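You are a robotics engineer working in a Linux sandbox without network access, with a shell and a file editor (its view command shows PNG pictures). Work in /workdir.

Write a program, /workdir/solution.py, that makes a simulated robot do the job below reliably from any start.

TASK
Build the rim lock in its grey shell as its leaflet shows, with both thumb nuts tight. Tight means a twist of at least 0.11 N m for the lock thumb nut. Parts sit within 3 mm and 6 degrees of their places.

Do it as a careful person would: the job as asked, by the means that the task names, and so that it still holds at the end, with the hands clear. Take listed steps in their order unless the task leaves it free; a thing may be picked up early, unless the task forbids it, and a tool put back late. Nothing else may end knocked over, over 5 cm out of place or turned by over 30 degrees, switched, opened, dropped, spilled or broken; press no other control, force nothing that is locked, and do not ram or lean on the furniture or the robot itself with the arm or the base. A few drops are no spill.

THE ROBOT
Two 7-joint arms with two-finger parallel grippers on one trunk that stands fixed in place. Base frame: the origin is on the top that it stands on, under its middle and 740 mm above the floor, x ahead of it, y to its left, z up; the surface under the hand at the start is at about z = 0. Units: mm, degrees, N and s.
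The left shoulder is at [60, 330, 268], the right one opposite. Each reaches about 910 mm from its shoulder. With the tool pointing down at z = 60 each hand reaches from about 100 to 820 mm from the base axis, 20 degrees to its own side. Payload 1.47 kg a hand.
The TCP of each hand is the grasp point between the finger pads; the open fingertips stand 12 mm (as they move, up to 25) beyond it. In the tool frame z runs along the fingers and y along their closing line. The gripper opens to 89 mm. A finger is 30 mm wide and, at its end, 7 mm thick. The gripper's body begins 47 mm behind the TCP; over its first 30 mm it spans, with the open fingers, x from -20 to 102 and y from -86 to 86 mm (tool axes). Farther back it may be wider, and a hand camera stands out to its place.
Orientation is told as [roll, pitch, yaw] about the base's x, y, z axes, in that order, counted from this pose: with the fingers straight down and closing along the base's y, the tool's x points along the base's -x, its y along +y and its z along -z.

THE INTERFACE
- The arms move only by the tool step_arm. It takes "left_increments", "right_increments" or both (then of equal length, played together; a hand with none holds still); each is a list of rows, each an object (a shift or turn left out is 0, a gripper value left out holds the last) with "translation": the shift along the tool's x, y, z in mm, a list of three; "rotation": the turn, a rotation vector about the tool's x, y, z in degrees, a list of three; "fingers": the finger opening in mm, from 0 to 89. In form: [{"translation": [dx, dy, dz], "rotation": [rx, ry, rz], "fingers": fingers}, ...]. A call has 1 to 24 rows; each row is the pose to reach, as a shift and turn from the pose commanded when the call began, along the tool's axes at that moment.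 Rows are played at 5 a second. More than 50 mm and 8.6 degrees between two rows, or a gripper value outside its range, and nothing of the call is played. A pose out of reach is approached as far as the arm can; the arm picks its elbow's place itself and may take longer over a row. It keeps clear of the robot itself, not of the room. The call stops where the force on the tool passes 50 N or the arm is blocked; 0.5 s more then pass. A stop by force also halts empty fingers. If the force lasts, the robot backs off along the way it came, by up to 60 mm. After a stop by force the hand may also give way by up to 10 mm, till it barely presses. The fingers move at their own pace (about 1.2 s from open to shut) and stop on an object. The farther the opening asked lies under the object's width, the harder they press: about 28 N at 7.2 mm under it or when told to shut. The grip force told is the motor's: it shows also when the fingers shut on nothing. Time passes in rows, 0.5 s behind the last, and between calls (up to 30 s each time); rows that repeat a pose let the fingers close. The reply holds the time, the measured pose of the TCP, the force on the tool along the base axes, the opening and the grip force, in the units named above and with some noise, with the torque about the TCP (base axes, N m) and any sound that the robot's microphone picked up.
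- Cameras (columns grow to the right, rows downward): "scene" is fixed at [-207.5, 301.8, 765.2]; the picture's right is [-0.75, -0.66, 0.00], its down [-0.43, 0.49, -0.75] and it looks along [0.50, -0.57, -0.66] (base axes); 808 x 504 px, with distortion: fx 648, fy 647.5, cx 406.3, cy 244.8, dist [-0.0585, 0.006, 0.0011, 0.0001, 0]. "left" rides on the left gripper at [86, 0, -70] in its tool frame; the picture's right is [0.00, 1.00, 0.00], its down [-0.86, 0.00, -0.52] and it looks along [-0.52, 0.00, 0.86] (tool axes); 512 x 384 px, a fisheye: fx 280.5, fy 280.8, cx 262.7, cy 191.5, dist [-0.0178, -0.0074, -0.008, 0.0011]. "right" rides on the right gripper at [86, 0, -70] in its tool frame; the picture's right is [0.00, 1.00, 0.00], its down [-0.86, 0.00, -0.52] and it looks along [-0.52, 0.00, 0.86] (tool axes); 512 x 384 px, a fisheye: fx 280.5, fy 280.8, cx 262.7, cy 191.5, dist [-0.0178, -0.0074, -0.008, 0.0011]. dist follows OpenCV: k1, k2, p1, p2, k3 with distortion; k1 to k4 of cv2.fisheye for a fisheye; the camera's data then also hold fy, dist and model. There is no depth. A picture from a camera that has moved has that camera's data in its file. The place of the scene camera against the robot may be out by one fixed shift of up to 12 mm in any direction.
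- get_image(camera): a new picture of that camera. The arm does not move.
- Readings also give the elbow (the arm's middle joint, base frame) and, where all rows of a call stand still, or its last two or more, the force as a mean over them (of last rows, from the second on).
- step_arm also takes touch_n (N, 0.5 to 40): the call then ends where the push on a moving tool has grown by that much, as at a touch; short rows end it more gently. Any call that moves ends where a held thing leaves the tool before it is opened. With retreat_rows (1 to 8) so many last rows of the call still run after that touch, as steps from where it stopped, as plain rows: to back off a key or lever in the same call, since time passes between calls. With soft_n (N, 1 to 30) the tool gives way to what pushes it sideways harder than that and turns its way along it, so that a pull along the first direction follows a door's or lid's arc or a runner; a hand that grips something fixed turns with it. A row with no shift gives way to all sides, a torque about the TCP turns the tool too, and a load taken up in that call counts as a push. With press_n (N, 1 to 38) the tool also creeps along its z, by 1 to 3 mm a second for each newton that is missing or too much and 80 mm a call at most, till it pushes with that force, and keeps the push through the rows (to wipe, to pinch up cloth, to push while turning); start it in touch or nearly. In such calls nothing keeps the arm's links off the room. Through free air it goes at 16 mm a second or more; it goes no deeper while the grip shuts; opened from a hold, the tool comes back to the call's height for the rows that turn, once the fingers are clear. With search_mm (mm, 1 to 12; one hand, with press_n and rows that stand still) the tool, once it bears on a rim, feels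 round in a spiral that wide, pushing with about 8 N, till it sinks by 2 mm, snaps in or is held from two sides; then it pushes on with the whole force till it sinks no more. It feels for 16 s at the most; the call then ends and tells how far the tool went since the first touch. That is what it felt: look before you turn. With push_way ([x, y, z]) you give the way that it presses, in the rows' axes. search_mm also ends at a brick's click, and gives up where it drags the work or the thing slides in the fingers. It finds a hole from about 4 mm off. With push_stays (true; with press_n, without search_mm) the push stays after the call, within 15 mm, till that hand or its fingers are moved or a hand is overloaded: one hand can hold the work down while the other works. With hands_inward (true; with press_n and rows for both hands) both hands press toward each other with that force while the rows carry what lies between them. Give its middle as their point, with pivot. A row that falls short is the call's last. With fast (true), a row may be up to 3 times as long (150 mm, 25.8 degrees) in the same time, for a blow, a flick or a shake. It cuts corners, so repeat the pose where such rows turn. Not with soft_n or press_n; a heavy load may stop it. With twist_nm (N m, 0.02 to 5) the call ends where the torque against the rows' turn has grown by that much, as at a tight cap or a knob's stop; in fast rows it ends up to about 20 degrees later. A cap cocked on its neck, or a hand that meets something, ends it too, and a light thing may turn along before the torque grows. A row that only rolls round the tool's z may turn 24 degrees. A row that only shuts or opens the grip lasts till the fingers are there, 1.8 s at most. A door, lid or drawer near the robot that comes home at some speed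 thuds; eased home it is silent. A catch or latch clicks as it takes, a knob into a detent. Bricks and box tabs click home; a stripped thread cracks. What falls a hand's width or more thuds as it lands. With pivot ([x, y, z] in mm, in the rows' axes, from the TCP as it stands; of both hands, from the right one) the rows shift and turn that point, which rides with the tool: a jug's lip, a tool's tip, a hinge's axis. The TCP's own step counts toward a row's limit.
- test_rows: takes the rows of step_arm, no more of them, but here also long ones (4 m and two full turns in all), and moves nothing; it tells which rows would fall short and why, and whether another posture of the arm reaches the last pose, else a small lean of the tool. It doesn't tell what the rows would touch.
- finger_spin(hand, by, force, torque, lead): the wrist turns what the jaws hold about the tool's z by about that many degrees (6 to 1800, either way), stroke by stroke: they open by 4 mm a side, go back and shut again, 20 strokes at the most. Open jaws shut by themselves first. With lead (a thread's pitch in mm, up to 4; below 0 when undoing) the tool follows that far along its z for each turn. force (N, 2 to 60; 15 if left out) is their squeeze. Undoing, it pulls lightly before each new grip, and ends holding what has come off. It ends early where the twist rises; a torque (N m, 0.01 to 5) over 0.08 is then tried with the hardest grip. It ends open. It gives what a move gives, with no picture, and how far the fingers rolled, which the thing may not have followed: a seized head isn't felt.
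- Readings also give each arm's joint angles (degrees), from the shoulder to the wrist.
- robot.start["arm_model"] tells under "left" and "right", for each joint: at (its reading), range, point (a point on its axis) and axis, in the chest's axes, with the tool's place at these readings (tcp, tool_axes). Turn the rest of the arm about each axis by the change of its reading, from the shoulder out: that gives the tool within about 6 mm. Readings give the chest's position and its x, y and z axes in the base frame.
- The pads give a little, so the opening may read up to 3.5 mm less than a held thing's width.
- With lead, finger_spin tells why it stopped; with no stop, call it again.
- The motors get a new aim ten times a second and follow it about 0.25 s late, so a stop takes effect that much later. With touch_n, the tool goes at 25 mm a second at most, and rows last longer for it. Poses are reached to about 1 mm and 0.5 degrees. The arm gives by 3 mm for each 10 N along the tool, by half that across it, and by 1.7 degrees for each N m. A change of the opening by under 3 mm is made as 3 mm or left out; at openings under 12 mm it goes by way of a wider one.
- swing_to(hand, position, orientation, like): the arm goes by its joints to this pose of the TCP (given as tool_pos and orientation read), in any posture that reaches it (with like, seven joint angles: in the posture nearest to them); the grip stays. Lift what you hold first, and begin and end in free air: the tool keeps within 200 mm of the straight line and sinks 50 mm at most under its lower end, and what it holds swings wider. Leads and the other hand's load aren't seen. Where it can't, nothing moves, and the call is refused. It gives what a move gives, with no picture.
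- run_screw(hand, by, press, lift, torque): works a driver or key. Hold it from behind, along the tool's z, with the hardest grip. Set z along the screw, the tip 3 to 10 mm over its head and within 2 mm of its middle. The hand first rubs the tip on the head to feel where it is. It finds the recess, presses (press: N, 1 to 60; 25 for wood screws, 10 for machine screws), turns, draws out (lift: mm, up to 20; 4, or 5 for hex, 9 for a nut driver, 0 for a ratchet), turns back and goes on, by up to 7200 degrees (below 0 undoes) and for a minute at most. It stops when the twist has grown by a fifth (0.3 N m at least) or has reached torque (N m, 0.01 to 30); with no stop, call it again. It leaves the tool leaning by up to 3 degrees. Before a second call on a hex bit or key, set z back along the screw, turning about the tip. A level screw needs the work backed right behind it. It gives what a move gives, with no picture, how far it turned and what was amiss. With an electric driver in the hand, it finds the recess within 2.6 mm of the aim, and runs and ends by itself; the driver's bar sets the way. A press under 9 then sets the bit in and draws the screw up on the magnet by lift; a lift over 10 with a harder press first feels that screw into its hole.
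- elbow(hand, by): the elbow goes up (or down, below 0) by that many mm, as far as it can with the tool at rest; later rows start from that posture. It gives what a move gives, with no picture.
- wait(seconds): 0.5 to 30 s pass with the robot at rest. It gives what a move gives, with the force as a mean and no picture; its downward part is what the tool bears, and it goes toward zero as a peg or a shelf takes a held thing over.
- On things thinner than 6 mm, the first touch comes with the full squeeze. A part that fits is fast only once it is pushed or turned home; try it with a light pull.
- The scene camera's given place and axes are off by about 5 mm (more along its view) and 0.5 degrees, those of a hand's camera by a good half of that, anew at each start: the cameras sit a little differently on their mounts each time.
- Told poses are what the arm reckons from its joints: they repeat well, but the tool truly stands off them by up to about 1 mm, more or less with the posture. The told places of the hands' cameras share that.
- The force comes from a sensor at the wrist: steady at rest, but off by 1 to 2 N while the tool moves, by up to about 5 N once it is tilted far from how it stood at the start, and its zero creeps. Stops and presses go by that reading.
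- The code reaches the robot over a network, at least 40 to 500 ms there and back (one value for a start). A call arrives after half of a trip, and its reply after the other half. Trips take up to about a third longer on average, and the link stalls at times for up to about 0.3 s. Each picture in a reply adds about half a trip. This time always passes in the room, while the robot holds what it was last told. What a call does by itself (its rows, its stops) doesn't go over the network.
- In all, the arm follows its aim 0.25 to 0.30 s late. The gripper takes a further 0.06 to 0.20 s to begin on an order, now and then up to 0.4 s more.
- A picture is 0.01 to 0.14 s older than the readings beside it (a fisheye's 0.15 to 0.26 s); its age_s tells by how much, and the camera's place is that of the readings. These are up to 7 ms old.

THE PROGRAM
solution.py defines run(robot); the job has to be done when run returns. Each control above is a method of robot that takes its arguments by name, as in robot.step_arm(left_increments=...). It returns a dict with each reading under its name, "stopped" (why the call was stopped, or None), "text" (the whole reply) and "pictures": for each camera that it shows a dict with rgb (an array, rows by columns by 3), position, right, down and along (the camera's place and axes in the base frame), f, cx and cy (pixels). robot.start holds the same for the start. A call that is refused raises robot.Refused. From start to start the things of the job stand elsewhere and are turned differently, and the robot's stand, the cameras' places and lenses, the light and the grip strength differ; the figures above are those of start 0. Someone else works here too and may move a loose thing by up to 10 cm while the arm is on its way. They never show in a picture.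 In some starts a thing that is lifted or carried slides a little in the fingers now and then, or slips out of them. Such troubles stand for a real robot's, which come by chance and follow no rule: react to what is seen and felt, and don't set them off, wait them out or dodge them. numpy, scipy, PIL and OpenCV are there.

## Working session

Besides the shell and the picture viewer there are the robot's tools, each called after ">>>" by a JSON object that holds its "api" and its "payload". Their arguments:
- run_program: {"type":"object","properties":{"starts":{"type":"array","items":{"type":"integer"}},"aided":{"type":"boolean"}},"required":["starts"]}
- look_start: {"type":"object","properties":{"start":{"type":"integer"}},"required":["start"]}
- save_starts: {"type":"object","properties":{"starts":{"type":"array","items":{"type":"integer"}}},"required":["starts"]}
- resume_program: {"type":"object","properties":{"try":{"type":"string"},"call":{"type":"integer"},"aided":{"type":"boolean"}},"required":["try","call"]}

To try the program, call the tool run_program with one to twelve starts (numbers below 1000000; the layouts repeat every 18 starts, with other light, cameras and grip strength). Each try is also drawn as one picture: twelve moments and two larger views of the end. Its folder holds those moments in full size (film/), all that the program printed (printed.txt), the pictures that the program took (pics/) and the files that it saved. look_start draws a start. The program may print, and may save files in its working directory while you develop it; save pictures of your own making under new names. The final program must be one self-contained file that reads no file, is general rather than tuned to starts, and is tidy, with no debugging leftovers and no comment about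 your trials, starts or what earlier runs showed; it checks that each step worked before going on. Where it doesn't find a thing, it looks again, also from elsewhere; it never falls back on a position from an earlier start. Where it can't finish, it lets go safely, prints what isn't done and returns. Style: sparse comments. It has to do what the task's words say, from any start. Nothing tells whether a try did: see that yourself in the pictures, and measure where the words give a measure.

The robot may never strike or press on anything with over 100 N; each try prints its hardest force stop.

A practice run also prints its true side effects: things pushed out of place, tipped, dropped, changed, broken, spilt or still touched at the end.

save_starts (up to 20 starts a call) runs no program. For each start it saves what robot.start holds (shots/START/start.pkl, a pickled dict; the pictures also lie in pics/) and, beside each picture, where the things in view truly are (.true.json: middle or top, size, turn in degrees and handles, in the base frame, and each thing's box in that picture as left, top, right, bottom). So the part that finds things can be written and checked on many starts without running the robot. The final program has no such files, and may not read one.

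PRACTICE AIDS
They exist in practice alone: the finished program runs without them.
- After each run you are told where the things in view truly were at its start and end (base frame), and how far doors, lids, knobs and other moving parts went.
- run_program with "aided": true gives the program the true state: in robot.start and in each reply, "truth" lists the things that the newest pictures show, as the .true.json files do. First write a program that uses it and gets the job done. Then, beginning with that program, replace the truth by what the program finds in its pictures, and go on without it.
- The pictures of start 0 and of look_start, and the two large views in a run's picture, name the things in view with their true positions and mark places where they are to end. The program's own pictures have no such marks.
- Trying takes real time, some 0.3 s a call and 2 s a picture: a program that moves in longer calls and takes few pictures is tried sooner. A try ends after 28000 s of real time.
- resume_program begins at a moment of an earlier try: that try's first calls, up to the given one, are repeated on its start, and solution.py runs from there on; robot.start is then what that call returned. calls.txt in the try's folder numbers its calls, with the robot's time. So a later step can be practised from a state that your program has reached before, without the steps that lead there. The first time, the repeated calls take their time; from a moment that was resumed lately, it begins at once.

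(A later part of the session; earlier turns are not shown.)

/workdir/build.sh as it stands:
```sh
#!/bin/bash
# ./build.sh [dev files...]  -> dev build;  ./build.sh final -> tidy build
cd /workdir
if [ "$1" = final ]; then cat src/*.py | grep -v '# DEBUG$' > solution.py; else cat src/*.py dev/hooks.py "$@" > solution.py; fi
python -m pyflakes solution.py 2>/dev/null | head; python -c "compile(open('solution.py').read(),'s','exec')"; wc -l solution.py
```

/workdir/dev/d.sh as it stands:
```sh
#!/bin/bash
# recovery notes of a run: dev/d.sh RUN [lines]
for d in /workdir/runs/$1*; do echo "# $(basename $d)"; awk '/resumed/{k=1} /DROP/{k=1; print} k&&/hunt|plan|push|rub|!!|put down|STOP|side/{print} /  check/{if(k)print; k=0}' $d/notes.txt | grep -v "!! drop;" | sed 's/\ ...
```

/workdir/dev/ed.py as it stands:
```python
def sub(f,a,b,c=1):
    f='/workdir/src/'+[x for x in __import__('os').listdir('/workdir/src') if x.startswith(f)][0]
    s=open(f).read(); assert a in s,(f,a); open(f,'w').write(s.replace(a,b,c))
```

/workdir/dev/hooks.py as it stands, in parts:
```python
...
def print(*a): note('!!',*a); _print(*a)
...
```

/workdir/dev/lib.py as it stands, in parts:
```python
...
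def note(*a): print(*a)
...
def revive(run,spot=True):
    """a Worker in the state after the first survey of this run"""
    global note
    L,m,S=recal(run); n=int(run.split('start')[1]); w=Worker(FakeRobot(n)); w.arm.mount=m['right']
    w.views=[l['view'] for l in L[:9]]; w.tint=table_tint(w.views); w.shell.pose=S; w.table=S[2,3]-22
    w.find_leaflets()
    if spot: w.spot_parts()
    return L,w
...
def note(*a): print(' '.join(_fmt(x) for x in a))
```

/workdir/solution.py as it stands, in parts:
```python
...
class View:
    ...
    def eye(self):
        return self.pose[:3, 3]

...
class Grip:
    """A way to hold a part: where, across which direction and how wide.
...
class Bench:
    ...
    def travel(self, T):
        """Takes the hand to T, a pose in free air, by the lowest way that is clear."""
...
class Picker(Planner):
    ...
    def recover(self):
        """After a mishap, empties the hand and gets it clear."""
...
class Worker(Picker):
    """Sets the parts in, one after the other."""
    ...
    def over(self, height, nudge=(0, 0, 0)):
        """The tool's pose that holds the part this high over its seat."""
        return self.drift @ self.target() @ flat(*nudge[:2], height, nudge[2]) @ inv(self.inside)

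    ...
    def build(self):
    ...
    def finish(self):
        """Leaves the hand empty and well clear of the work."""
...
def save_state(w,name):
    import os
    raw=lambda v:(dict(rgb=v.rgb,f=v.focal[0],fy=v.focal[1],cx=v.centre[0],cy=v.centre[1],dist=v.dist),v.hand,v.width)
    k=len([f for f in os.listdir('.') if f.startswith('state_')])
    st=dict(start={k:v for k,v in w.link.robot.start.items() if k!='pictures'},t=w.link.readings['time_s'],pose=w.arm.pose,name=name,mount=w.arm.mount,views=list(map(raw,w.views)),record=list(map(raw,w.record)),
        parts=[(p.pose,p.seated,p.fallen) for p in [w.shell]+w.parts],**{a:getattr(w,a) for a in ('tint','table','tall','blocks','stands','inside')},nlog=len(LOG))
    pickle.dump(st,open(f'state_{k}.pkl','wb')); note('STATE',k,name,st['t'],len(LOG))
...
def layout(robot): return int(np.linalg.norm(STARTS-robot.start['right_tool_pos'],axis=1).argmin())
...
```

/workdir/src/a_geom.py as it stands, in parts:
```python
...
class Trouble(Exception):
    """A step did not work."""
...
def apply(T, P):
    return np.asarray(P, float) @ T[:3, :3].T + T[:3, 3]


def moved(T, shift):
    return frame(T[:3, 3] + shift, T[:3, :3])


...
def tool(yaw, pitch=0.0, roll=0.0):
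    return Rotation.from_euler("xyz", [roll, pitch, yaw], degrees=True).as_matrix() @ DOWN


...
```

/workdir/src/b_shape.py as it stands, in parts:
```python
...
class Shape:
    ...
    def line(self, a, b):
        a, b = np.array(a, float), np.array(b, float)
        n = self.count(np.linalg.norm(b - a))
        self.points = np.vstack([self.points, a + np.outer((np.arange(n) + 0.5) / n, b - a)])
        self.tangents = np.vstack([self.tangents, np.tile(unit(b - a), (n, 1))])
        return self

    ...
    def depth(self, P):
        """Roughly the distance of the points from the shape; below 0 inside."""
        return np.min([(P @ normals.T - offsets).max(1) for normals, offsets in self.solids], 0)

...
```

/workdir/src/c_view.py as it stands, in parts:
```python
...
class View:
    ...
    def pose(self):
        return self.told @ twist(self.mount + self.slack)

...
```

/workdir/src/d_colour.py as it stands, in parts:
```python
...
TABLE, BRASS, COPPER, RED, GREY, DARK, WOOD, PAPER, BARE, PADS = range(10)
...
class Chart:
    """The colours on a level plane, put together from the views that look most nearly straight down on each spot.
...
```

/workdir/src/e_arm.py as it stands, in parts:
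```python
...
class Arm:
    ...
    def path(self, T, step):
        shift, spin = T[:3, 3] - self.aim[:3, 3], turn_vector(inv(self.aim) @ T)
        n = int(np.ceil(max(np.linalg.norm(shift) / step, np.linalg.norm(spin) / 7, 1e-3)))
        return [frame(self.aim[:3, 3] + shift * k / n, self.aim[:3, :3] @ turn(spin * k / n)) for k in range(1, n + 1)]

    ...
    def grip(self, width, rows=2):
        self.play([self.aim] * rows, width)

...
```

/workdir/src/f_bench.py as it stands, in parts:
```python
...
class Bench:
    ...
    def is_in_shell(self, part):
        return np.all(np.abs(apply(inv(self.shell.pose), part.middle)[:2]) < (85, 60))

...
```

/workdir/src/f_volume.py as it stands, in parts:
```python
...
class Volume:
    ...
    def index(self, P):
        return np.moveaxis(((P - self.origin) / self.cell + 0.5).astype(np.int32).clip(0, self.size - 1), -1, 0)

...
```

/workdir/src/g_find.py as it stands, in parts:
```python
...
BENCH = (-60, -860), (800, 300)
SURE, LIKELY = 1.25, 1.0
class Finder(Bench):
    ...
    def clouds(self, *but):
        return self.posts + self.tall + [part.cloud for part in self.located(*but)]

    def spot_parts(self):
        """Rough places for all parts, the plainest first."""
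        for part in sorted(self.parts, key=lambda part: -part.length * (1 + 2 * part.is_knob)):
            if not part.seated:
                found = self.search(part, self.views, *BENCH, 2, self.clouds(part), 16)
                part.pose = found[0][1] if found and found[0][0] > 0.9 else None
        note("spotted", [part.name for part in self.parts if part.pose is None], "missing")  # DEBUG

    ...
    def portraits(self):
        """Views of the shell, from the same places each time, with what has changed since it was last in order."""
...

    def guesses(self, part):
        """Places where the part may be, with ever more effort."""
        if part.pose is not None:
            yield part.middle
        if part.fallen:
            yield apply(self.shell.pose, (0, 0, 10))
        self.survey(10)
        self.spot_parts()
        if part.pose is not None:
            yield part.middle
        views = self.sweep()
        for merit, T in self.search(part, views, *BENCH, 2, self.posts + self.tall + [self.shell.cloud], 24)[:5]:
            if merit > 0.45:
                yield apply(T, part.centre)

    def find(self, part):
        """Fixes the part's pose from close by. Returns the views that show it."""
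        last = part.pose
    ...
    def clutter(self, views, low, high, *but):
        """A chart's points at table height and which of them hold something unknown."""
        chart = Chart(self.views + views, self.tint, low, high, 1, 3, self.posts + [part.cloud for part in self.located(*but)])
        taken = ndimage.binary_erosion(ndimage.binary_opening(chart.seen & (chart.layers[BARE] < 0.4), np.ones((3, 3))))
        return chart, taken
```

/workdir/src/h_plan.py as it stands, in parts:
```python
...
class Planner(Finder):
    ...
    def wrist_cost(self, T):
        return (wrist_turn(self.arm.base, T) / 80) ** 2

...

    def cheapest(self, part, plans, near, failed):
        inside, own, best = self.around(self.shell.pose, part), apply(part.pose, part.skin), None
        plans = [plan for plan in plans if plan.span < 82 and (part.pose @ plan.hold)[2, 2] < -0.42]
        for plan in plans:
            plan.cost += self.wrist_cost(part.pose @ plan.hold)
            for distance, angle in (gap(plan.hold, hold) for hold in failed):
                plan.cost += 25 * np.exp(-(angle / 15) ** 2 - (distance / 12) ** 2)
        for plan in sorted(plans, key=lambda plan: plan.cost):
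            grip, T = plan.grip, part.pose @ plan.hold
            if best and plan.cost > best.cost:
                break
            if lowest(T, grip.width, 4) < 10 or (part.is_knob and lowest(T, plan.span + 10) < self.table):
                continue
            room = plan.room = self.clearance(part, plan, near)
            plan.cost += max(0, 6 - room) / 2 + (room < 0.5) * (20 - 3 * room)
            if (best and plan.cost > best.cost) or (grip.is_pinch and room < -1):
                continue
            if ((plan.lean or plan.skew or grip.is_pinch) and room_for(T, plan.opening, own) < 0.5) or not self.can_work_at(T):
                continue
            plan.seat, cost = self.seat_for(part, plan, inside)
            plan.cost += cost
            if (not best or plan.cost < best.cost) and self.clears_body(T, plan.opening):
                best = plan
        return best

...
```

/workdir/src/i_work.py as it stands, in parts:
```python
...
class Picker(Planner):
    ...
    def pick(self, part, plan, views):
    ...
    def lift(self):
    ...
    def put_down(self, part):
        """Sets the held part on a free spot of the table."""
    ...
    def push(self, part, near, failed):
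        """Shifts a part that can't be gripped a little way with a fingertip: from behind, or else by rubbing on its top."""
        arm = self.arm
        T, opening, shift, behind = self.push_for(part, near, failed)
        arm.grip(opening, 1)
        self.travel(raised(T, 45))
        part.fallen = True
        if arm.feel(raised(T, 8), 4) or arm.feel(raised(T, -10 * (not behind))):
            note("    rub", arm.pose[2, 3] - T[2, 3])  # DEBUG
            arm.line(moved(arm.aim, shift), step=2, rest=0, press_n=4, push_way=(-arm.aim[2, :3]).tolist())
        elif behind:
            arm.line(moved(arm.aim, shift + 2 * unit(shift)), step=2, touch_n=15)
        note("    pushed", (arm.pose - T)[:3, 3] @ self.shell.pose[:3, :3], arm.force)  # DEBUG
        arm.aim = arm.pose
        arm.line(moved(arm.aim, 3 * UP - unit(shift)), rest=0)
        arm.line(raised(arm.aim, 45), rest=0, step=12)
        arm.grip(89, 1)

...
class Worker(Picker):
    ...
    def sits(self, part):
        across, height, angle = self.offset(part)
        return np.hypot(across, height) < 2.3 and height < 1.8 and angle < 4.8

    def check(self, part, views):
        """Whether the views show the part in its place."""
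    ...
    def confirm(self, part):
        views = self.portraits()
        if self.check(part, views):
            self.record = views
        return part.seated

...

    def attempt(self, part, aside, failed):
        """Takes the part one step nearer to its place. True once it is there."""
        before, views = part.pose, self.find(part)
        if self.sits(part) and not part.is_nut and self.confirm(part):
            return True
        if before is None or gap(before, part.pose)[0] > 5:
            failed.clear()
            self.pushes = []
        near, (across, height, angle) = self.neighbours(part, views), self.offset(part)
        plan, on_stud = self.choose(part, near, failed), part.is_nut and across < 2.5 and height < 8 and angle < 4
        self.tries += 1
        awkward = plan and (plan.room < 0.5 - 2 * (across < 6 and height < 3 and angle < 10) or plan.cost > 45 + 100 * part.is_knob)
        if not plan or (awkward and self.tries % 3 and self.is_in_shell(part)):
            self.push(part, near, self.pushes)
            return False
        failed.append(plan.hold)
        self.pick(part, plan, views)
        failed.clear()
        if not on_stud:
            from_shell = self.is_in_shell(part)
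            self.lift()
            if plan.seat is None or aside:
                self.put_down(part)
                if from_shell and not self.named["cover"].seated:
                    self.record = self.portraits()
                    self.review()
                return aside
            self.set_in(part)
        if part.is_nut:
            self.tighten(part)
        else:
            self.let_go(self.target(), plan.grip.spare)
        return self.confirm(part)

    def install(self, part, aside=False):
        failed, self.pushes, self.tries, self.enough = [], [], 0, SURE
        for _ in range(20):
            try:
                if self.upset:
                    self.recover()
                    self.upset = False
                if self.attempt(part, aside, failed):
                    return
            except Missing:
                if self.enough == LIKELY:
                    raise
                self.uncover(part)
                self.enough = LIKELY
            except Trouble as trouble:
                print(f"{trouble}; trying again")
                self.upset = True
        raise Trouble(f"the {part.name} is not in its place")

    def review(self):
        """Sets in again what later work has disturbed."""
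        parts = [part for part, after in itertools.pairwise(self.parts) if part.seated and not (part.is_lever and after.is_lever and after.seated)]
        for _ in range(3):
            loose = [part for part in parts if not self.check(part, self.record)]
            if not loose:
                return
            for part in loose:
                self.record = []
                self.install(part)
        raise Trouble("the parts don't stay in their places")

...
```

View /workdir/v/a.png

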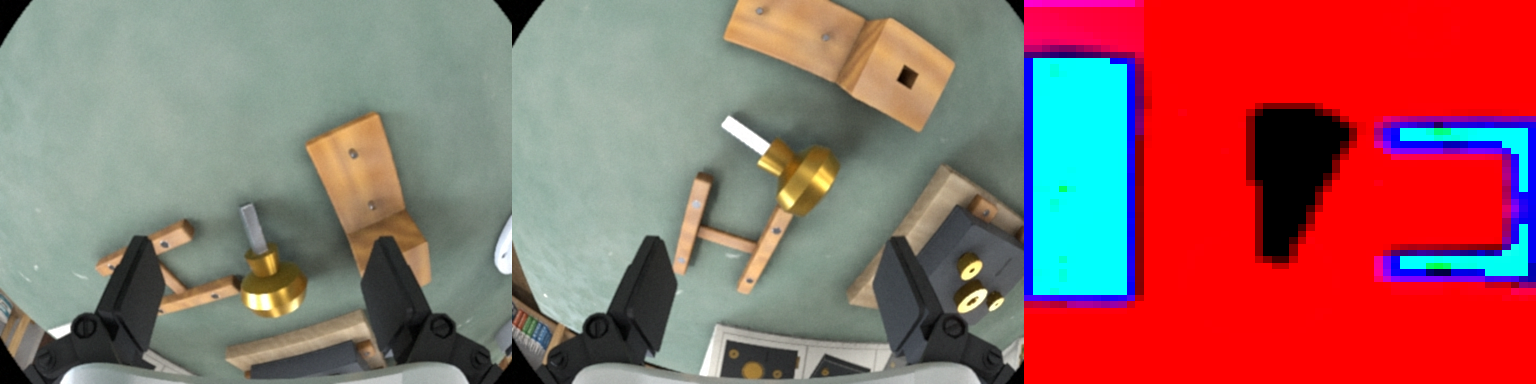

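```bash
cd /workdir; cat > dev/c2.py <<'E'
import sys; sys.path.insert(0,'/workdir/dev')
from lib import *
L,w=revive('028_start53',False)
ids=[i for i,l in enumerate(L) if l['tag']=='knob']; print(ids[0],ids[-1]); print([(i,int(L[i]['p'][2])) for i in ids][:60])
E
python dev/c2.py; cat src/f_volume.py; grep -n "def \|^class" src/b_shape.py src/c_view.py
```

```text
273 356
[(273, 319), (274, 319), (275, 319), (276, 319), (277, 319), (278, 319), (279, 320), (280, 320), (281, 319), (282, 138), (283, 138), (284, 138), (285, 138), (286, 138), (287, 138), (288, 138), (289, 138), (290, 138), (291, 138), (292, 138), (293, 138), (294, 138), (295, 138), (296, 138), (297, 138), (298, 138), (299, 136), (300, 136), (301, 138), (302, 138), (303, 138), (304, 138), (305, 138), (306, 138), (307, 137), (308, 137), (309, 138), (310, 97), (311, 97), (312, 121), (313, 121), (314, 121), (315, 320), (316, 319), (317, 320), (318, 320), (319, 320), (320, 319), (321, 319), (322, 320), (323, 319), (324, 138), (325, 138), (326, 138), (327, 138), (328, 138), (329, 138), (330, 138), (331, 138), (332, 138)]
# ---------------------------------------------------------------- finding a part that has tumbled

def voxel_marks(view, tint, points, things, wanted):
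    """For each point, whether the view shows it, how near it is to an edge that no known thing explains, and its colours."""
    uv, size = view.pixels(points), view.clear.shape
    nearest, drawn = np.full(size, 1e4, np.float32), np.zeros(size, np.uint8)
    for part in things:
        skin = apply(part.pose, part.skin)
        u, v = view.pixels(skin).round().astype(int).clip(0, (size[1] - 1, size[0] - 1)).T
        np.minimum.at(nearest, (v, u), np.linalg.norm(skin - view.eye, axis=1))
        for centre, normal in zip(*view.edges(*part.thing, [other.thing for other in things if other is not part])[2:]):
            cv2.line(drawn, *[tuple((centre + normal[::-1] * (side, -side)).round().astype(int)) for side in (3, -3)], 1, 3)
    seen = view.shows(uv) & (np.linalg.norm(points - view.eye, axis=-1) < view.sample(uv, cv2.erode(nearest, np.ones((5, 5)))) + 4)
    edges = (cv2.Canny((np.sqrt(view.image) * 16).astype(np.uint8), 25, 50, L2gradient=True) > 0) & (drawn == 0) & (view.clear > 0)
    layers = [np.exp(-cv2.distanceTransform((~edges).astype(np.uint8), cv2.DIST_L2, 3) / 3)]
    for colour in wanted:
        same = [(view.pixels(apply(part.pose, P)), 0) for part in things for P, painted in part.shape.patches
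                if painted == colour or (painted, colour) == (GREY, DARK)]
        layers.append(colours(view, tint)[..., colour] / np.float32(255) * (1 - np.float32(0.6) * cv2.dilate(paint(size, same), np.ones((3, 3)))))
    layers.append(np.zeros(size) if view.news is None else view.news)
    return seen, np.stack([view.sample(uv, layer.astype(np.float32)) for layer in layers]) * seen


def novelty(skin, views, others):
    """Above 0 where a thing with this skin would explain what is new in the views, below 0 where nothing is new."""
    hits = area = new = 0.0
    for view in views:
        if view.news is not None:
            u, v = view.pixels(skin[view.visible(skin, others)]).round().astype(int).T
            body = np.zeros_like(view.clear)
            body[v, u] = 1
            body = cv2.morphologyEx(body, cv2.MORPH_CLOSE, np.ones((7, 7)))
            hits, area, new = hits + np.sum(view.news * body), area + body.sum(), new + np.sum(view.news * cv2.dilate(body, np.ones((31, 31))))
    return (2 * hits - 0.4 * (area + new)) / (area + new + 200)


class Volume:
    """What the views tell about the space round a point: a layer for edges, one for each colour and one for what is new."""

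    def __init__(self, part, views, tint, point, table, things):
        self.cell, half = 2 + (part.length > 140), 75 + part.length / 2
        self.origin, self.wanted = np.r_[point[:2] - half, table - 4], sorted({colour for colour in part.shape.paints if colour is not None})
        self.size = (np.array([2 * half, 2 * half, 132]) / self.cell).astype(int)
        points = (np.indices(self.size).reshape(3, -1).T * self.cell + self.origin).astype(np.float32)
        layers = shown = compared = np.float32(0)
        for view in views:
            seen, found = voxel_marks(view, tint, points.reshape(self.size[0], -1, 3), things, self.wanted)
            layers, shown, compared = layers + found, shown + seen, compared + seen * (view.news is not None)
        layers[:-1] /= shown + 0.7
        layers[-1] = (layers[-1] / (compared + 0.3)) ** 1.5
        layers[:-1] *= np.where(compared > 1, 0.4 + 0.6 * layers[-1] ** 0.5, 1)
        layers = (layers ** 2).reshape(len(layers), -1).astype(np.float32)
        layers[:, points[:, 2] < table - 1] = -0.5
        for thing in things:
            within = np.flatnonzero(np.all((points > thing.cloud.min(0)) & (points < thing.cloud.max(0)), 1))
            layers[:, within] -= 0.6 * (thing.shape.depth(apply(inv(thing.pose), points[within])) < -1.2)
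        self.layers = layers.reshape(-1, *self.size)
        self.layers[:, [0, -1]] = self.layers[:, :, [0, -1]] = self.layers[..., [0, -1]] = -0.5
        self.points = points

    def index(self, P):
        return np.moveaxis(((P - self.origin) / self.cell + 0.5).astype(np.int32).clip(0, self.size - 1), -1, 0)

    def score(self, probes, R, t):
        return sum(layer[*self.index(np.einsum("nij,mj->nmi", R, P, optimize=True) + t[:, None])].mean(1) * weight
                   for layer, (P, weight) in zip(self.layers, probes))

    def poses(self, part, count=16):
        """The poses that fit best, by hill climbing from many random ones."""
        rng, shape = np.random.default_rng(0), part.shape
        probes = [(shape.points, 1), *((shape.skin(3.0, colour), 0.6 / len(self.wanted)) for colour in self.wanted), (part.skin, 0.5)]
        probes = [(rng.permutation(P)[:80] - part.centre, weight) for P, weight in probes]
        odds = self.layers.sum(0).clip(0).ravel().astype(float) ** 3
        R = Rotation.random(100000, rng).as_matrix()
        R[::2] = turn(rng.uniform(0, 360, (50000, 1)) * UP) @ turn(rng.normal(0, 8, (50000, 3)) + rng.choice([0, 0, 180], (50000, 1)) * (1, 0, 0))
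        t = self.points[rng.choice(len(odds), len(R), p=odds / odds.sum())] - np.einsum("nij,nj->ni", R, rng.choice(probes[0][0], len(R)))
        score = np.concatenate([self.score(probes, R[k:k + 5000], t[k:k + 5000]) for k in range(0, len(R), 5000)])
        for keep, step in ((4000, 5), (2000, 4), (1000, 3), (600, 2), (400, 1)):
            order = np.argsort(-score)
            leaders = np.unique(np.c_[R[order, :, 2] * 3, t[order] / 12].round(), axis=0, return_index=True)[1]
            order = order[np.argsort(-score[order] - 0.1 * np.isin(np.arange(len(order)), leaders))[:keep]]
            R, t, score = R[order], t[order], score[order]
            for _ in range(25):
                move = rng.normal(0, step, (keep, 6)) * (rng.random((keep, 6)) < 0.5)
                R1 = R @ turn(move[:, 3:] * (4, *[min(4, 130 / part.length)] * 2))
                t1 = t + np.einsum("nij,nj->ni", R, move[:, :3])
                score1 = self.score(probes, R1, t1)
                better = score1 > score
                R[better], t[better], score[better] = R1[better], t1[better], score1[better]
        found, tree = [], spatial.cKDTree(part.skin)
        for k in np.argsort(-score):
            T = frame(t[k], R[k]) @ frame(-part.centre)
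            if len(found) < count and all(tree.query(apply(inv(T) @ other, shape.vertices))[0].max() > 3 + part.length / 27 for other in found):
                found.append(T)
        return found

src/b_shape.py:3:def rect(x0, x1, y0, y1):
src/b_shape.py:7:def circle(x, y, r, n=24):
src/b_shape.py:11:def rounded(x0, x1, y0, y1, r):
src/b_shape.py:17:class Shape:
src/b_shape.py:20:    def __init__(self, colour=None, step=2.0):
src/b_shape.py:25:    def count(self, length):
src/b_shape.py:28:    def line(self, a, b):
src/b_shape.py:35:    def outline(self, poly, z):
src/b_shape.py:40:    def ring(self, x, y, r, z):
src/b_shape.py:44:    def underside(self):
src/b_shape.py:49:    def painted(self, colour):
src/b_shape.py:53:    def patch(self, poly, z, colour):
src/b_shape.py:57:    def solid(self, poly, z0, z1):
src/b_shape.py:67:    def prism(self, poly, z0, z1, foot=True):
src/b_shape.py:76:    def box(self, x0, x1, y0, y1, z0, z1, foot=True):
src/b_shape.py:79:    def tube(self, x, y, r, z0, z1, r1=None, ends=(True, True)):
src/b_shape.py:90:    def edges(self, eye):
src/b_shape.py:105:    def hides(self, P, eye, margin=-0.12):
src/b_shape.py:116:    def depth(self, P):
src/b_shape.py:120:    def skin(self, step, colour=None):
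src/b_shape.py:134:    def vertices(self):
src/c_view.py:3:def reach_of_tips(width):
src/c_view.py:9:def hand_shape(width):
src/c_view.py:23:class View:
src/c_view.py:26:    def __init__(self, picture, mount, hand, width):
src/c_view.py:39:    def pose(self):
src/c_view.py:43:    def eye(self):
src/c_view.py:46:    def pixels(self, P, pose=None):
src/c_view.py:54:    def clear_pixels(self):
src/c_view.py:64:    def without(self, clouds):
src/c_view.py:74:    def shows(self, uv, clear=None):
src/c_view.py:79:    def sample(self, uv, image=None):
src/c_view.py:85:    def compare(self, old):
src/c_view.py:94:    def visible(self, P, things):
src/c_view.py:102:    def edges(self, shape, T, others=()):
src/c_view.py:112:    def slopes(self, uv, normals, reach):
src/c_view.py:121:    def nearest_edges(self, uv, normals, reach):
src/c_view.py:131:    def pull(self, P, uv, normals):
src/c_view.py:141:def motion_rows(P, pull, T):
src/c_view.py:146:def robust_step(J, offsets, weights, state, sigma, scale):
src/c_view.py:158:def edge_weight(strength):
src/c_view.py:162:def fit_group(things, views, sigma, axes, others=(), reaches=(5, 3, 2, 1.5, 1.5)):
src/c_view.py:183:def fit(shape, T, views, sigma, others=(), reaches=(5, 3, 2, 1.5, 1.5), axes=None):
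src/c_view.py:187:def agreement(shape, T, views, others=()):
src/c_view.py:199:def calibrate(shape, T, views, height, reaches=(8, 6, 4, 3, 3, 2, 2, 1.5, 1.5)):
```

```bash
cd /workdir; cp -r src bak/src_0740; cat dev/ed.py; cat > /tmp/e1.py <<'E'
import sys; sys.path.insert(0,'/workdir/dev')
from ed import sub
sub('g_','''                part.pose = found[0][1] if found and found[0][0] > 0.9 else None
''','''                if found and found[0][0] > 0.9:
                    part.pose = found[0][1]
''')
sub('g_','''    def guesses(self, part):
''','''    def stains(self, part, views):
        """The places where most of the part's colour is not accounted for."""
        chart = Chart(views, self.tint, *BENCH, 8, 3, self.clouds(part))
        layer = chart.layers[next(colour for colour in part.shape.paints if colour is not None)] * (1 - chart.layers[BARE])
        mass = cv2.GaussianBlur(layer, (0, 0), 2) - cv2.GaussianBlur(layer, (0, 0), 12)
        peaks = (mass == ndimage.maximum_filter(mass, 31)) & (mass > 0.15)
        return chart.points[peaks][np.argsort(-mass[peaks])[:3]]

    def guesses(self, part):
''')
sub('g_','''                yield apply(T, part.centre)

''','''                yield apply(T, part.centre)
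        yield from self.stains(part, views)

''')
sub('g_','''ndimage.binary_erosion(ndimage.binary_opening(chart.seen & (chart.layers[BARE] < 0.4), np.ones((3, 3))))''','''ndimage.binary_opening(chart.seen & (chart.layers[BARE] < 0.4), np.ones((3, 3)))''')
E
python /tmp/e1.py; cat > dev/c2.py <<'E'
import sys; sys.path.insert(0,'/workdir/dev')
from lib import *
L,w=revive('028_start53',False)
views=[L[i]['view'] for i in range(282,310)]
for p in w.parts: 
    print(p.name,p.shape.paints[:3],w.stains(p,views).round().tolist())
views=[L[i]['view'] for i in range(0,9)]
for p in w.parts: 
    print(p.name,w.stains(p,views).round().tolist())
E
python dev/c2.py
```

```text
def sub(f,a,b,c=1):
    f='/workdir/src/'+[x for x in __import__('os').listdir('/workdir/src') if x.startswith(f)][0]
    s=open(f).read(); assert a in s,(f,a); open(f,'w').write(s.replace(a,b,c))
dead bolt [1, 1, None] [[222.0, -107.0, 8.0], [450.0, 253.0, 8.0], [327.0, 265.0, 8.0]]
brass lever [1] [[222.0, -107.0, 8.0], [450.0, 253.0, 8.0], [327.0, 265.0, 8.0]]
black lever [5] [[750.0, 142.0, 8.0], [747.0, 25.0, 8.0], [771.0, -347.0, 8.0]]
copper lever [2] [[222.0, -92.0, 8.0]]
latch bolt [1, 1, 1] [[222.0, -107.0, 8.0], [450.0, 253.0, 8.0], [327.0, 265.0, 8.0]]
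latch spring [3, 3, None] []
follower [4, 4] [[774.0, -365.0, 8.0], [762.0, 136.0, 8.0], [798.0, -458.0, 8.0]]
cover [4, 1] [[774.0, -365.0, 8.0], [762.0, 136.0, 8.0], [798.0, -458.0, 8.0]]
first thumb nut [1, 1] [[222.0, -107.0, 8.0], [450.0, 253.0, 8.0], [327.0, 265.0, 8.0]]
second thumb nut [1, 1] [[222.0, -107.0, 8.0], [450.0, 253.0, 8.0], [327.0, 265.0, 8.0]]
knob [None, 1, 1] [[222.0, -107.0, 8.0], [450.0, 253.0, 8.0], [327.0, 265.0, 8.0]]
dead bolt [[222.0, 295.0, 8.0], [96.0, -200.0, 8.0], [333.0, -53.0, 8.0]]
brass lever [[222.0, 295.0, 8.0], [96.0, -200.0, 8.0], [333.0, -53.0, 8.0]]
black lever [[276.0, -35.0, 8.0], [756.0, -476.0, 8.0], [780.0, -584.0, 8.0]]
copper lever [[231.0, -56.0, 8.0]]
latch bolt [[222.0, 295.0, 8.0], [96.0, -200.0, 8.0], [333.0, -53.0, 8.0]]
latch spring [[210.0, -266.0, 8.0]]
follower [[759.0, -560.0, 8.0], [276.0, -44.0, 8.0], [351.0, -614.0, 8.0]]
cover [[759.0, -560.0, 8.0], [276.0, -44.0, 8.0], [351.0, -614.0, 8.0]]
first thumb nut [[222.0, 295.0, 8.0], [96.0, -200.0, 8.0], [333.0, -53.0, 8.0]]
second thumb nut [[222.0, 295.0, 8.0], [96.0, -200.0, 8.0], [333.0, -53.0, 8.0]]
knob [[222.0, 295.0, 8.0], [96.0, -200.0, 8.0], [333.0, -53.0, 8.0]]
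```

```bash
cd /workdir; grep -n "class Trouble" -B1 -A14 src/a_geom.py; cat > /tmp/e2.py <<'E'
import sys; sys.path.insert(0,'/workdir/dev')
from ed import sub
sub('g_','''(mass > 0.15)
''','''(mass > 0.15) & (np.linalg.norm(chart.points - self.arm.base, axis=2) < 620)
''')
sub('h_','''    def cheapest(self, part, plans, near, failed):
''','''    def headroom(self, part, T, points):
        """How near the part comes to anything tall when it is drawn back along the tool."""
        tall = points[points[:, 2] > self.table + 55]
        return min(part.shape.depth(apply(inv(moved(part.pose, -T[:3, 2] * d)), tall)).min(initial=99) for d in (15, 30, 48))

    def cheapest(self, part, plans, near, failed):
''')
sub('h_','''            plan.cost += self.wrist_cost(part.pose @ plan.hold)
''','''            plan.cost += self.wrist_cost(part.pose @ plan.hold) + len(failed) * part.detour / 3 * (not plan.grip.is_pinch)
''')
sub('h_','''(room < 0.5) * (20 - 3 * room)
''','''(room < 0.5) * (20 - 3 * room) + 3 * max(0, 7 - self.headroom(part, T, near))
''')
sub('i_','''            arm.line(moved(arm.aim, shift), step=2, rest=0, press_n=4, push_way=(-arm.aim[2, :3]).tolist())
''','''            if arm.pose[2, 3] < T[2, 3] + 5 + 10 * behind:
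                arm.line(moved(arm.aim, shift), step=2, rest=0, press_n=4, push_way=(-arm.aim[2, :3]).tolist())
''')
sub('i_','''    def attempt(self, part, aside, failed):
''','''    def unblock(self, part):
        """Takes out a seated part that hems this one in, if there is one."""
        skin, seated = apply(part.pose, part.skin), [other for other in self.before(self.named["cover"]) if other.seated]
        close = [other for other in seated if other.shape.depth(apply(inv(other.pose), skin)).min() < 12]
        stack = [other for other in seated if other.is_lever or other is self.parts[0]]
        if not close or self.named["cover"].seated:
            return False
        other = stack[-1] if close[-1] in stack else close[-1]
        note("  unblock", other.name)  # DEBUG
        other.seated, other.fallen = False, True
        self.install(other, aside=True)
        return True

    def before(self, part):
        return self.parts[:self.parts.index(part)]

    def attempt(self, part, aside, failed):
''')
sub('i_','''        if self.sits(part) and not part.is_nut and self.confirm(part):''','''        if not aside and not part.is_nut and self.sits(part) and self.confirm(part):''')
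sub('i_','''        if not plan or (awkward and self.tries % 3 and self.is_in_shell(part)):
            self.push(part, near, self.pushes)
            return False
        failed.append(plan.hold)
        self.pick(part, plan, views)
        failed.clear()
        if not on_stud:
            from_shell = self.is_in_shell(part)
            self.lift()
            if plan.seat is None or aside:
                self.put_down(part)
                if from_shell and not self.named["cover"].seated:
                    self.record = self.portraits()
                    self.review()
                return aside
''','''        if not plan or (awkward and self.is_in_shell(part)):
            if self.tries % 4 == 0 and not aside and self.unblock(part):
                return False
            if not plan or plan.room < -2 or self.tries % 4 != 3:
                self.push(part, near, self.pushes)
                return False
        failed.append(plan.hold)
        self.pick(part, plan, views)
        failed.clear()
        self.tries = 0
        if not on_stud:
            from_shell, early = self.is_in_shell(part), not all(other.seated for other in self.before(part))
            self.lift()
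            if plan.seat is None or aside or early:
                self.put_down(part)
                if (from_shell or early) and not aside and not self.named["cover"].seated:
                    self.record = self.portraits()
                    self.review(part)
                return aside
''')
sub('i_','''            except Missing:
                if self.enough == LIKELY:
                    raise
''','''            except Missing as missing:
                if self.enough == LIKELY:
                    raise Defeat(missing) from missing
''')
sub('i_','''        raise Trouble(f"the {part.name} is not in its place")''','''        raise Defeat(f"the {part.name} is not in its place")''')
sub('i_','''    def review(self):
        """Sets in again what later work has disturbed."""
        parts = [part for part, after in itertools.pairwise(self.parts) if part.seated and not (part.is_lever and after.is_lever and after.seated)]
        for _ in range(3):
            loose = [part for part in parts if not self.check(part, self.record)]
''','''    def review(self, upcoming):
        """Sets in again those of the earlier parts that have been disturbed or taken out."""
        for _ in range(4):
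            covered = [part for part, after in itertools.pairwise(self.parts) if part.is_lever and after.is_lever and after.seated]
            loose = [part for part in self.before(upcoming) if part not in covered and not (part.seated and self.check(part, self.record))]
''')
sub('i_','''        raise Trouble("the parts don't stay''','''        raise Defeat("the parts don't stay''')
sub('i_','''                self.review()
            self.install(part)''','''                self.review(part)
            self.install(part)''')
sub('i_','''    except Trouble as trouble:
        print(f"Stopping''','''    except (Trouble, Defeat) as trouble:
        print(f"Stopping''')
E
python /tmp/e2.py; cat dev/y4.py
```

```text
14-
15:class Trouble(Exception):
16-    """A step did not work."""
17-
18-
19-class NoWay(Trouble):
20-    """The arm can't get there."""
21-
22-
23-class Missing(Trouble):
24-    """A part is nowhere to be seen."""
25-
26-
27-# ---------------------------------------------------------------- poses
28-
29-def turn(vector):
def run(robot):
    n=layout(robot); rng=np.random.default_rng(n+100*SEED); w=Worker(robot)
    todo={p.name for k,p in enumerate(w.parts) if WANT(k,n)}
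    set_in,install=w.set_in,w.install
    def drop(part):
        if part.name not in todo: return set_in(part)
        todo.remove(part.name); w.drift=np.eye(4)
        w.travel(w.over(max(part.clears+19,45-part.seat[2,3])+rng.uniform(-15,10),(*(rng.normal(0,SPREAD,2)+BIAS),rng.normal(0,SPREAD*.8))))
        w.arm.grip(w.arm.width+12,3); w.plan.grip=Grip(0,0,0,200,None,None); note('DROP',part.name)
        w.recover(); save_state(w,part.name)
        raise Trouble('drop')
    def inst(part,aside=False):
        install(part,aside)
        if not todo and STOP: raise Trouble('done')
    w.set_in=drop; w.install=inst
    try: w.build()
    except Trouble as e: print(repr(e))
    w.finish()
print=lambda *a: note('!!',*a)
```

```bash
cd /workdir; cat > /tmp/e3.py <<'E'
import sys; sys.path.insert(0,'/workdir/dev')
from ed import sub
sub('a_','''    """A part is nowhere to be seen."""
''','''    """A part is nowhere to be seen."""


class Defeat(Exception):
    """A step did not work however it was tried."""
''')
E
python /tmp/e3.py; cat > dev/y4.py <<'E'
def run(robot):
    n=layout(robot); rng=np.random.default_rng(n+100*SEED); w=Worker(robot)
    todo={w.parts[k].name:v for k,v in PLAN[n].items()}
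    set_in,install=w.set_in,w.install; depth=[0]
    def drop(part):
        if part.name not in todo: return set_in(part)
        bias,spread=todo.pop(part.name); w.drift=np.eye(4)
        w.travel(w.over(max(part.clears+19,45-part.seat[2,3])+rng.uniform(-15,10),(*(rng.normal(0,spread,2)+w.plan.seat[:2,:2].T@bias),rng.normal(0,spread*.8))))
        w.arm.grip(w.arm.width+12,3); w.plan.grip=Grip(0,0,0,200,None,None); note('DROP',part.name)
        w.recover(); save_state(w,part.name)
        raise Trouble('drop')
    def inst(part,aside=False):
        depth[0]+=1
        try: install(part,aside)
        finally: depth[0]-=1
        if not todo and STOP and not depth[0]: raise Defeat('done')
    w.set_in=drop; w.install=inst
    try: w.build()
    except (Trouble,Defeat) as e: print(repr(e))
    w.finish()
print=lambda *a: note('!!',*a)
E
cat > /tmp/cfg.py <<'E'
SEED=3; STOP=True
PLAN={0:{5:((-1,14),0.3)},1:{5:((-12,13),0.5)},4:{1:((0,-8),3)},14:{3:((0,-8),3)},2:{6:((0,0),6),7:((0,0),6)},3:{8:((0,0),6),10:((0,0),6)}}
E
./build.sh dev/y4.py /tmp/cfg.py; python -m pyflakes solution.py | head; cat dev/d.sh
```

```text
2260 solution.py
#!/bin/bash
# recovery notes of a run: dev/d.sh RUN [lines]
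for d in /workdir/runs/$1*; do echo "# $(basename $d)"; awk '/resumed/{k=1} /DROP/{k=1; print} k&&/hunt|plan|push|rub|!!|put down|STOP|side/{print} /  check/{if(k)print; k=0}' $d/notes.txt | grep -v "!! drop;" | sed 's/\.[0-9][0-9]\([ )]\)/\1/g; s/; trying again//; s/^ *//; s/the fingers met something above/MET/; s/opening/op/; s/ seat False//' | awk '/^(hunt|DROP)/{printf "\n"} {printf "%s | ",substr($0,1,95)}' | head -${2:-30}; echo; grep -A12 Traceback $d/printed.txt | tail -4; done
python3.13: No module named pyflakes
```

>>> {"api": "run_program", "payload": {"starts": [0,1,4,14,2,3], "aided": true}}

```text
start 0: the program ran to its end; ended at 1212 s after 728 calls; force stops 0; side effects: none; picture: runs/029_start0/film.png
truly, at the start (base frame, mm): dead bolt middle [433.0, -25.0, 9.0], turned 108.0 degrees; brass lock lever middle [311.0, -31.0, 18.0], turned -94.0 degrees; black lock lever middle [267.0, -28.0, 18.0], turned -93.0 degrees; copper lock lever middle [215.0, -30.0, 18.0], turned -90.0 degrees; latch bolt middle [383.0, 102.0, 9.0], turned -177.0 degrees; lock follower middle [146.0, -34.0, 10.0], turned 1.0 degrees; latch spring middle [240.0, -199.0, 5.0], turned -176.0 degrees; lock cover middle [264.0, -562.0, 15.0], turned 2.0 degrees; door knob middle [178.0, -286.0, 38.0], turned -8.0 degrees; lock thumb nut middle [235.0, -358.0, 7.0], turned -152.0 degrees; lock thumb nut middle [242.0, -303.0, 7.0], turned -34.0 degrees; rim lock leaflet middle [616.0, -192.0, 133.0], turned -90.0 degrees; brass cover plate middle [390.0, 315.0, 20.0], turned -90.0 degrees
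truly, at the end (base frame, mm): dead bolt middle [322.0, -219.0, 31.0], turned -90.0 degrees; brass lock lever middle [321.0, -243.0, 27.0], turned -88.0 degrees; black lock lever middle [322.0, -243.0, 30.0], turned -90.0 degrees; copper lock lever middle [322.0, -243.0, 33.0], turned -89.0 degrees; latch bolt middle [379.0, -223.0, 31.0], turned -90.0 degrees; lock follower middle [146.0, -34.0, 10.0], turned 1.0 degrees; latch spring middle [382.0, -305.0, 27.0], turned -90.0 degrees; lock cover middle [264.0, -562.0, 15.0], turned 2.0 degrees; door knob middle [178.0, -286.0, 38.0], turned -8.0 degrees; lock thumb nut middle [235.0, -358.0, 7.0], turned -152.0 degrees; lock thumb nut middle [242.0, -303.0, 7.0], turned -34.0 degrees; rim lock leaflet middle [616.0, -192.0, 133.0], turned -90.0 degrees; black dimmer knob middle [225.0, 390.0, 17.0], turned -90.0 degrees

start 1: the program ran to its end; ended at 1399 s after 782 calls; force stops 0; side effects: none; picture: runs/029_start1/film.png
truly, at the start (base frame, mm): dead bolt middle [376.0, 106.0, 9.0], turned 60.0 degrees; brass lock lever middle [325.0, -30.0, 18.0], turned -90.0 degrees; black lock lever middle [269.0, -21.0, 18.0], turned -92.0 degrees; copper lock lever middle [214.0, -24.0, 18.0], turned -81.0 degrees; latch bolt middle [417.0, -108.0, 9.0], turned -167.0 degrees; lock follower middle [149.0, -65.0, 10.0], turned 146.0 degrees; latch spring middle [216.0, -216.0, 5.0], turned -97.0 degrees; lock cover middle [377.0, -500.0, 20.0], turned -79.0 degrees; door knob middle [197.0, -139.0, 38.0], turned -85.0 degrees; lock thumb nut middle [119.0, -217.0, 7.0], turned -146.0 degrees; lock thumb nut middle [458.0, -293.0, 7.0], turned -113.0 degrees; rim lock leaflet middle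 [609.0, -335.0, 133.0], turned -86.0 degrees; brass cover plate middle [390.0, 315.0, 20.0], turned -90.0 degrees
truly, at the end (base frame, mm): dead bolt middle [322.0, -220.0, 31.0], turned -90.0 degrees; brass lock lever middle [322.0, -243.0, 27.0], turned -89.0 degrees; black lock lever middle [322.0, -243.0, 30.0], turned -90.0 degrees; copper lock lever middle [322.0, -243.0, 33.0], turned -89.0 degrees; latch bolt middle [379.0, -223.0, 31.0], turned -90.0 degrees; lock follower middle [149.0, -65.0, 10.0], turned 146.0 degrees; latch spring middle [383.0, -306.0, 27.0], turned 91.0 degrees; lock cover middle [377.0, -500.0, 20.0], turned -79.0 degrees; door knob middle [197.0, -139.0, 38.0], turned -85.0 degrees; lock thumb nut middle [119.0, -217.0, 7.0], turned -146.0 degrees; lock thumb nut middle [458.0, -293.0, 7.0], turned -113.0 degrees; rim lock leaflet middle [609.0, -335.0, 133.0], turned -86.0 degrees; black dimmer knob middle [225.0, 390.0, 17.0], turned -90.0 degrees

start 4: the program ran to its end; ended at 472 s after 314 calls; force stops 0; side effects: none; picture: runs/029_start4/film.png
truly, at the start (base frame, mm): dead bolt middle [381.0, 56.0, 9.0], turned -177.0 degrees; brass lock lever middle [315.0, -27.0, 18.0], turned -93.0 degrees; black lock lever middle [265.0, -32.0, 18.0], turned -84.0 degrees; copper lock lever middle [216.0, -27.0, 18.0], turned -83.0 degrees; latch bolt middle [425.0, -47.0, 9.0], turned 58.0 degrees; lock follower middle [439.0, -398.0, 10.0], turned 119.0 degrees; latch spring middle [298.0, -414.0, 5.0], turned 165.0 degrees; lock cover middle [389.0, -539.0, 17.0], turned 12.0 degrees; door knob middle [163.0, -206.0, 38.0], turned -74.0 degrees; lock thumb nut middle [244.0, -162.0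, 7.0], turned -25.0 degrees; lock thumb nut middle [211.0, -288.0, 7.0], turned 52.0 degrees; rim lock leaflet middle [613.0, -294.0, 133.0], turned -90.0 degrees; brass cover plate middle [390.0, 315.0, 20.0], turned -90.0 degrees
truly, at the end (base frame, mm): dead bolt middle [322.0, -219.0, 31.0], turned -90.0 degrees; brass lock lever middle [321.0, -243.0, 27.0], turned -87.0 degrees; black lock lever middle [265.0, -32.0, 18.0], turned -84.0 degrees; copper lock lever middle [216.0, -27.0, 18.0], turned -83.0 degrees; latch bolt middle [425.0, -47.0, 9.0], turned 58.0 degrees; lock follower middle [439.0, -398.0, 10.0], turned 119.0 degrees; latch spring middle [298.0, -414.0, 5.0], turned 165.0 degrees; lock cover middle [389.0, -539.0, 17.0], turned 12.0 degrees; door knob middle [163.0, -206.0, 38.0], turned -74.0 degrees; lock thumb nut middle [244.0, -162.0, 7.0], turned -25.0 degrees; lock thumb nut middle [211.0, -288.0, 7.0], turned 52.0 degrees; rim lock leaflet middle [613.0, -294.0, 133.0], turned -90.0 degrees; black dimmer knob middle [225.0, 390.0, 17.0], turned -90.0 degrees

start 14: the program ran to its end; ended at 623 s after 409 calls; force stops 0; side effects: none; picture: runs/029_start14/film.png
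truly, at the start (base frame, mm): dead bolt middle [392.0, -113.0, 9.0], turned -76.0 degrees; brass lock lever middle [334.0, -120.0, 18.0], turned -90.0 degrees; black lock lever middle [278.0, -135.0, 18.0], turned -97.0 degrees; copper lock lever middle [223.0, -129.0, 18.0], turned -75.0 degrees; latch bolt middle [639.0, -129.0, 9.0], turned 75.0 degrees; lock follower middle [463.0, -175.0, 10.0], turned -142.0 degrees; latch spring middle [231.0, -321.0, 5.0], turned 89.0 degrees; lock cover middle [128.0, -548.0, 8.0], turned -85.0 degrees; door knob middle [189.0, -411.0, 38.0], turned -44.0 degrees; lock thumb nut middle [322.0, -486.0, 7.0], turned 4.0 degrees; lock thumb nut middle [217.0, -313.0, 9.0], turned 70.0 degrees; brass cover plate middle [390.0, 215.0, 20.0], turned -90.0 degrees; yellow dimmer knob middle [225.0, 186.0, 17.0], turned -90.0 degrees
truly, at the end (base frame, mm): dead bolt middle [322.0, -320.0, 31.0], turned -90.0 degrees; brass lock lever middle [322.0, -343.0, 27.0], turned -89.0 degrees; black lock lever middle [323.0, -343.0, 30.0], turned -92.0 degrees; copper lock lever middle [321.0, -344.0, 33.0], turned -90.0 degrees; latch bolt middle [639.0, -129.0, 9.0], turned 75.0 degrees; lock follower middle [463.0, -175.0, 10.0], turned -142.0 degrees; latch spring middle [231.0, -321.0, 5.0], turned 89.0 degrees; lock cover middle [128.0, -548.0, 8.0], turned -85.0 degrees; door knob middle [189.0, -411.0, 38.0], turned -44.0 degrees; lock thumb nut middle [322.0, -486.0, 7.0], turned 4.0 degrees; lock thumb nut middle [217.0, -313.0, 9.0], turned 70.0 degrees; rim lock leaflet middle [577.0, -431.0, 133.0], turned -92.0 degrees

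start 2: the program ran to its end; ended at 1574 s after 988 calls; force stops 0; side effects: none; picture: runs/029_start2/film.png
truly, at the start (base frame, mm): dead bolt middle [463.0, -216.0, 9.0], turned 107.0 degrees; brass lock lever middle [322.0, -33.0, 18.0], turned -88.0 degrees; black lock lever middle [266.0, -28.0, 18.0], turned -90.0 degrees; copper lock lever middle [215.0, -30.0, 18.0], turned -90.0 degrees; latch bolt middle [211.0, 122.0, 9.0], turned 147.0 degrees; lock follower middle [252.0, -354.0, 10.0], turned -141.0 degrees; latch spring middle [218.0, -297.0, 5.0], turned 170.0 degrees; lock cover middle [247.0, -556.0, 16.0], turned -5.0 degrees; door knob middle [460.0, -396.0, 38.0], turned 126.0 degrees; lock thumb nut middle [397.0, -615.0, 7.0], turned -155.0 degrees; lock thumb nut middle [138.0, -232.0, 7.0], turned 47.0 degrees; rim lock leaflet middle [626.0, -241.0, 133.0], turned -90.0 degrees
truly, at the end (base frame, mm): dead bolt middle [322.0, -219.0, 31.0], turned -90.0 degrees; brass lock lever middle [321.0, -243.0, 27.0], turned -88.0 degrees; black lock lever middle [322.0, -243.0, 30.0], turned -89.0 degrees; copper lock lever middle [321.0, -243.0, 33.0], turned -89.0 degrees; latch bolt middle [379.0, -223.0, 31.0], turned -90.0 degrees; lock follower middle [345.0, -279.0, 31.0], turned -106.0 degrees; latch spring middle [383.0, -306.0, 27.0], turned -90.0 degrees; lock cover middle [247.0, -556.0, 16.0], turned -5.0 degrees; door knob middle [460.0, -396.0, 38.0], turned 126.0 degrees; lock thumb nut middle [397.0, -615.0, 7.0], turned -155.0 degrees; lock thumb nut middle [138.0, -232.0, 7.0], turned 47.0 degrees; rim lock leaflet middle [641.0, -240.0, 133.0], turned -93.0 degrees; brass cover plate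 middle [390.0, 315.0, 20.0], turned -90.0 degrees; black dimmer knob middle [225.0, 390.0, 17.0], turned -90.0 degrees

start 3: the program ran to its end; ended at 2202 s after 1263 calls; force stops 0; side effects: none; picture: runs/029_start3/film.png
truly, at the start (base frame, mm): dead bolt middle [264.0, 81.0, 9.0], turned -143.0 degrees; brass lock lever middle [316.0, -29.0, 18.0], turned -98.0 degrees; black lock lever middle [260.0, -35.0, 18.0], turned -83.0 degrees; copper lock lever middle [215.0, -30.0, 18.0], turned -90.0 degrees; latch bolt middle [123.0, -188.0, 9.0], turned -1.0 degrees; lock follower middle [466.0, -162.0, 10.0], turned 49.0 degrees; latch spring middle [189.0, -586.0, 5.0], turned 72.0 degrees; lock cover middle [382.0, -521.0, 19.0], turned -29.0 degrees; door knob middle [460.0, -385.0, 38.0], turned -147.0 degrees; lock thumb nut middle [227.0, -344.0, 7.0], turned 120.0 degrees; lock thumb nut middle [225.0, -258.0, 7.0], turned 22.0 degrees; rim lock leaflet middle [619.0, -250.0, 133.0], turned -90.0 degrees
truly, at the end (base frame, mm): dead bolt middle [322.0, -219.0, 31.0], turned -91.0 degrees; brass lock lever middle [322.0, -244.0, 27.0], turned -90.0 degrees; black lock lever middle [323.0, -243.0, 30.0], turned -91.0 degrees; copper lock lever middle [322.0, -243.0, 33.0], turned -89.0 degrees; latch bolt middle [379.0, -223.0, 31.0], turned -90.0 degrees; lock follower middle [360.0, -262.0, 32.0], turned -91.0 degrees; latch spring middle [382.0, -306.0, 27.0], turned -90.0 degrees; lock cover middle [350.0, -251.0, 50.0], turned -90.0 degrees; door knob middle [354.0, -262.0, 64.0], turned 179.0 degrees; lock thumb nut middle [353.0, -210.0, 52.0], turned -124.0 degrees; lock thumb nut middle [322.0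, -308.0, 52.0], turned 41.0 degrees; rim lock leaflet middle [619.0, -250.0, 133.0], turned -90.0 degrees; black dimmer knob middle [225.0, 390.0, 17.0], turned -90.0 degrees
```

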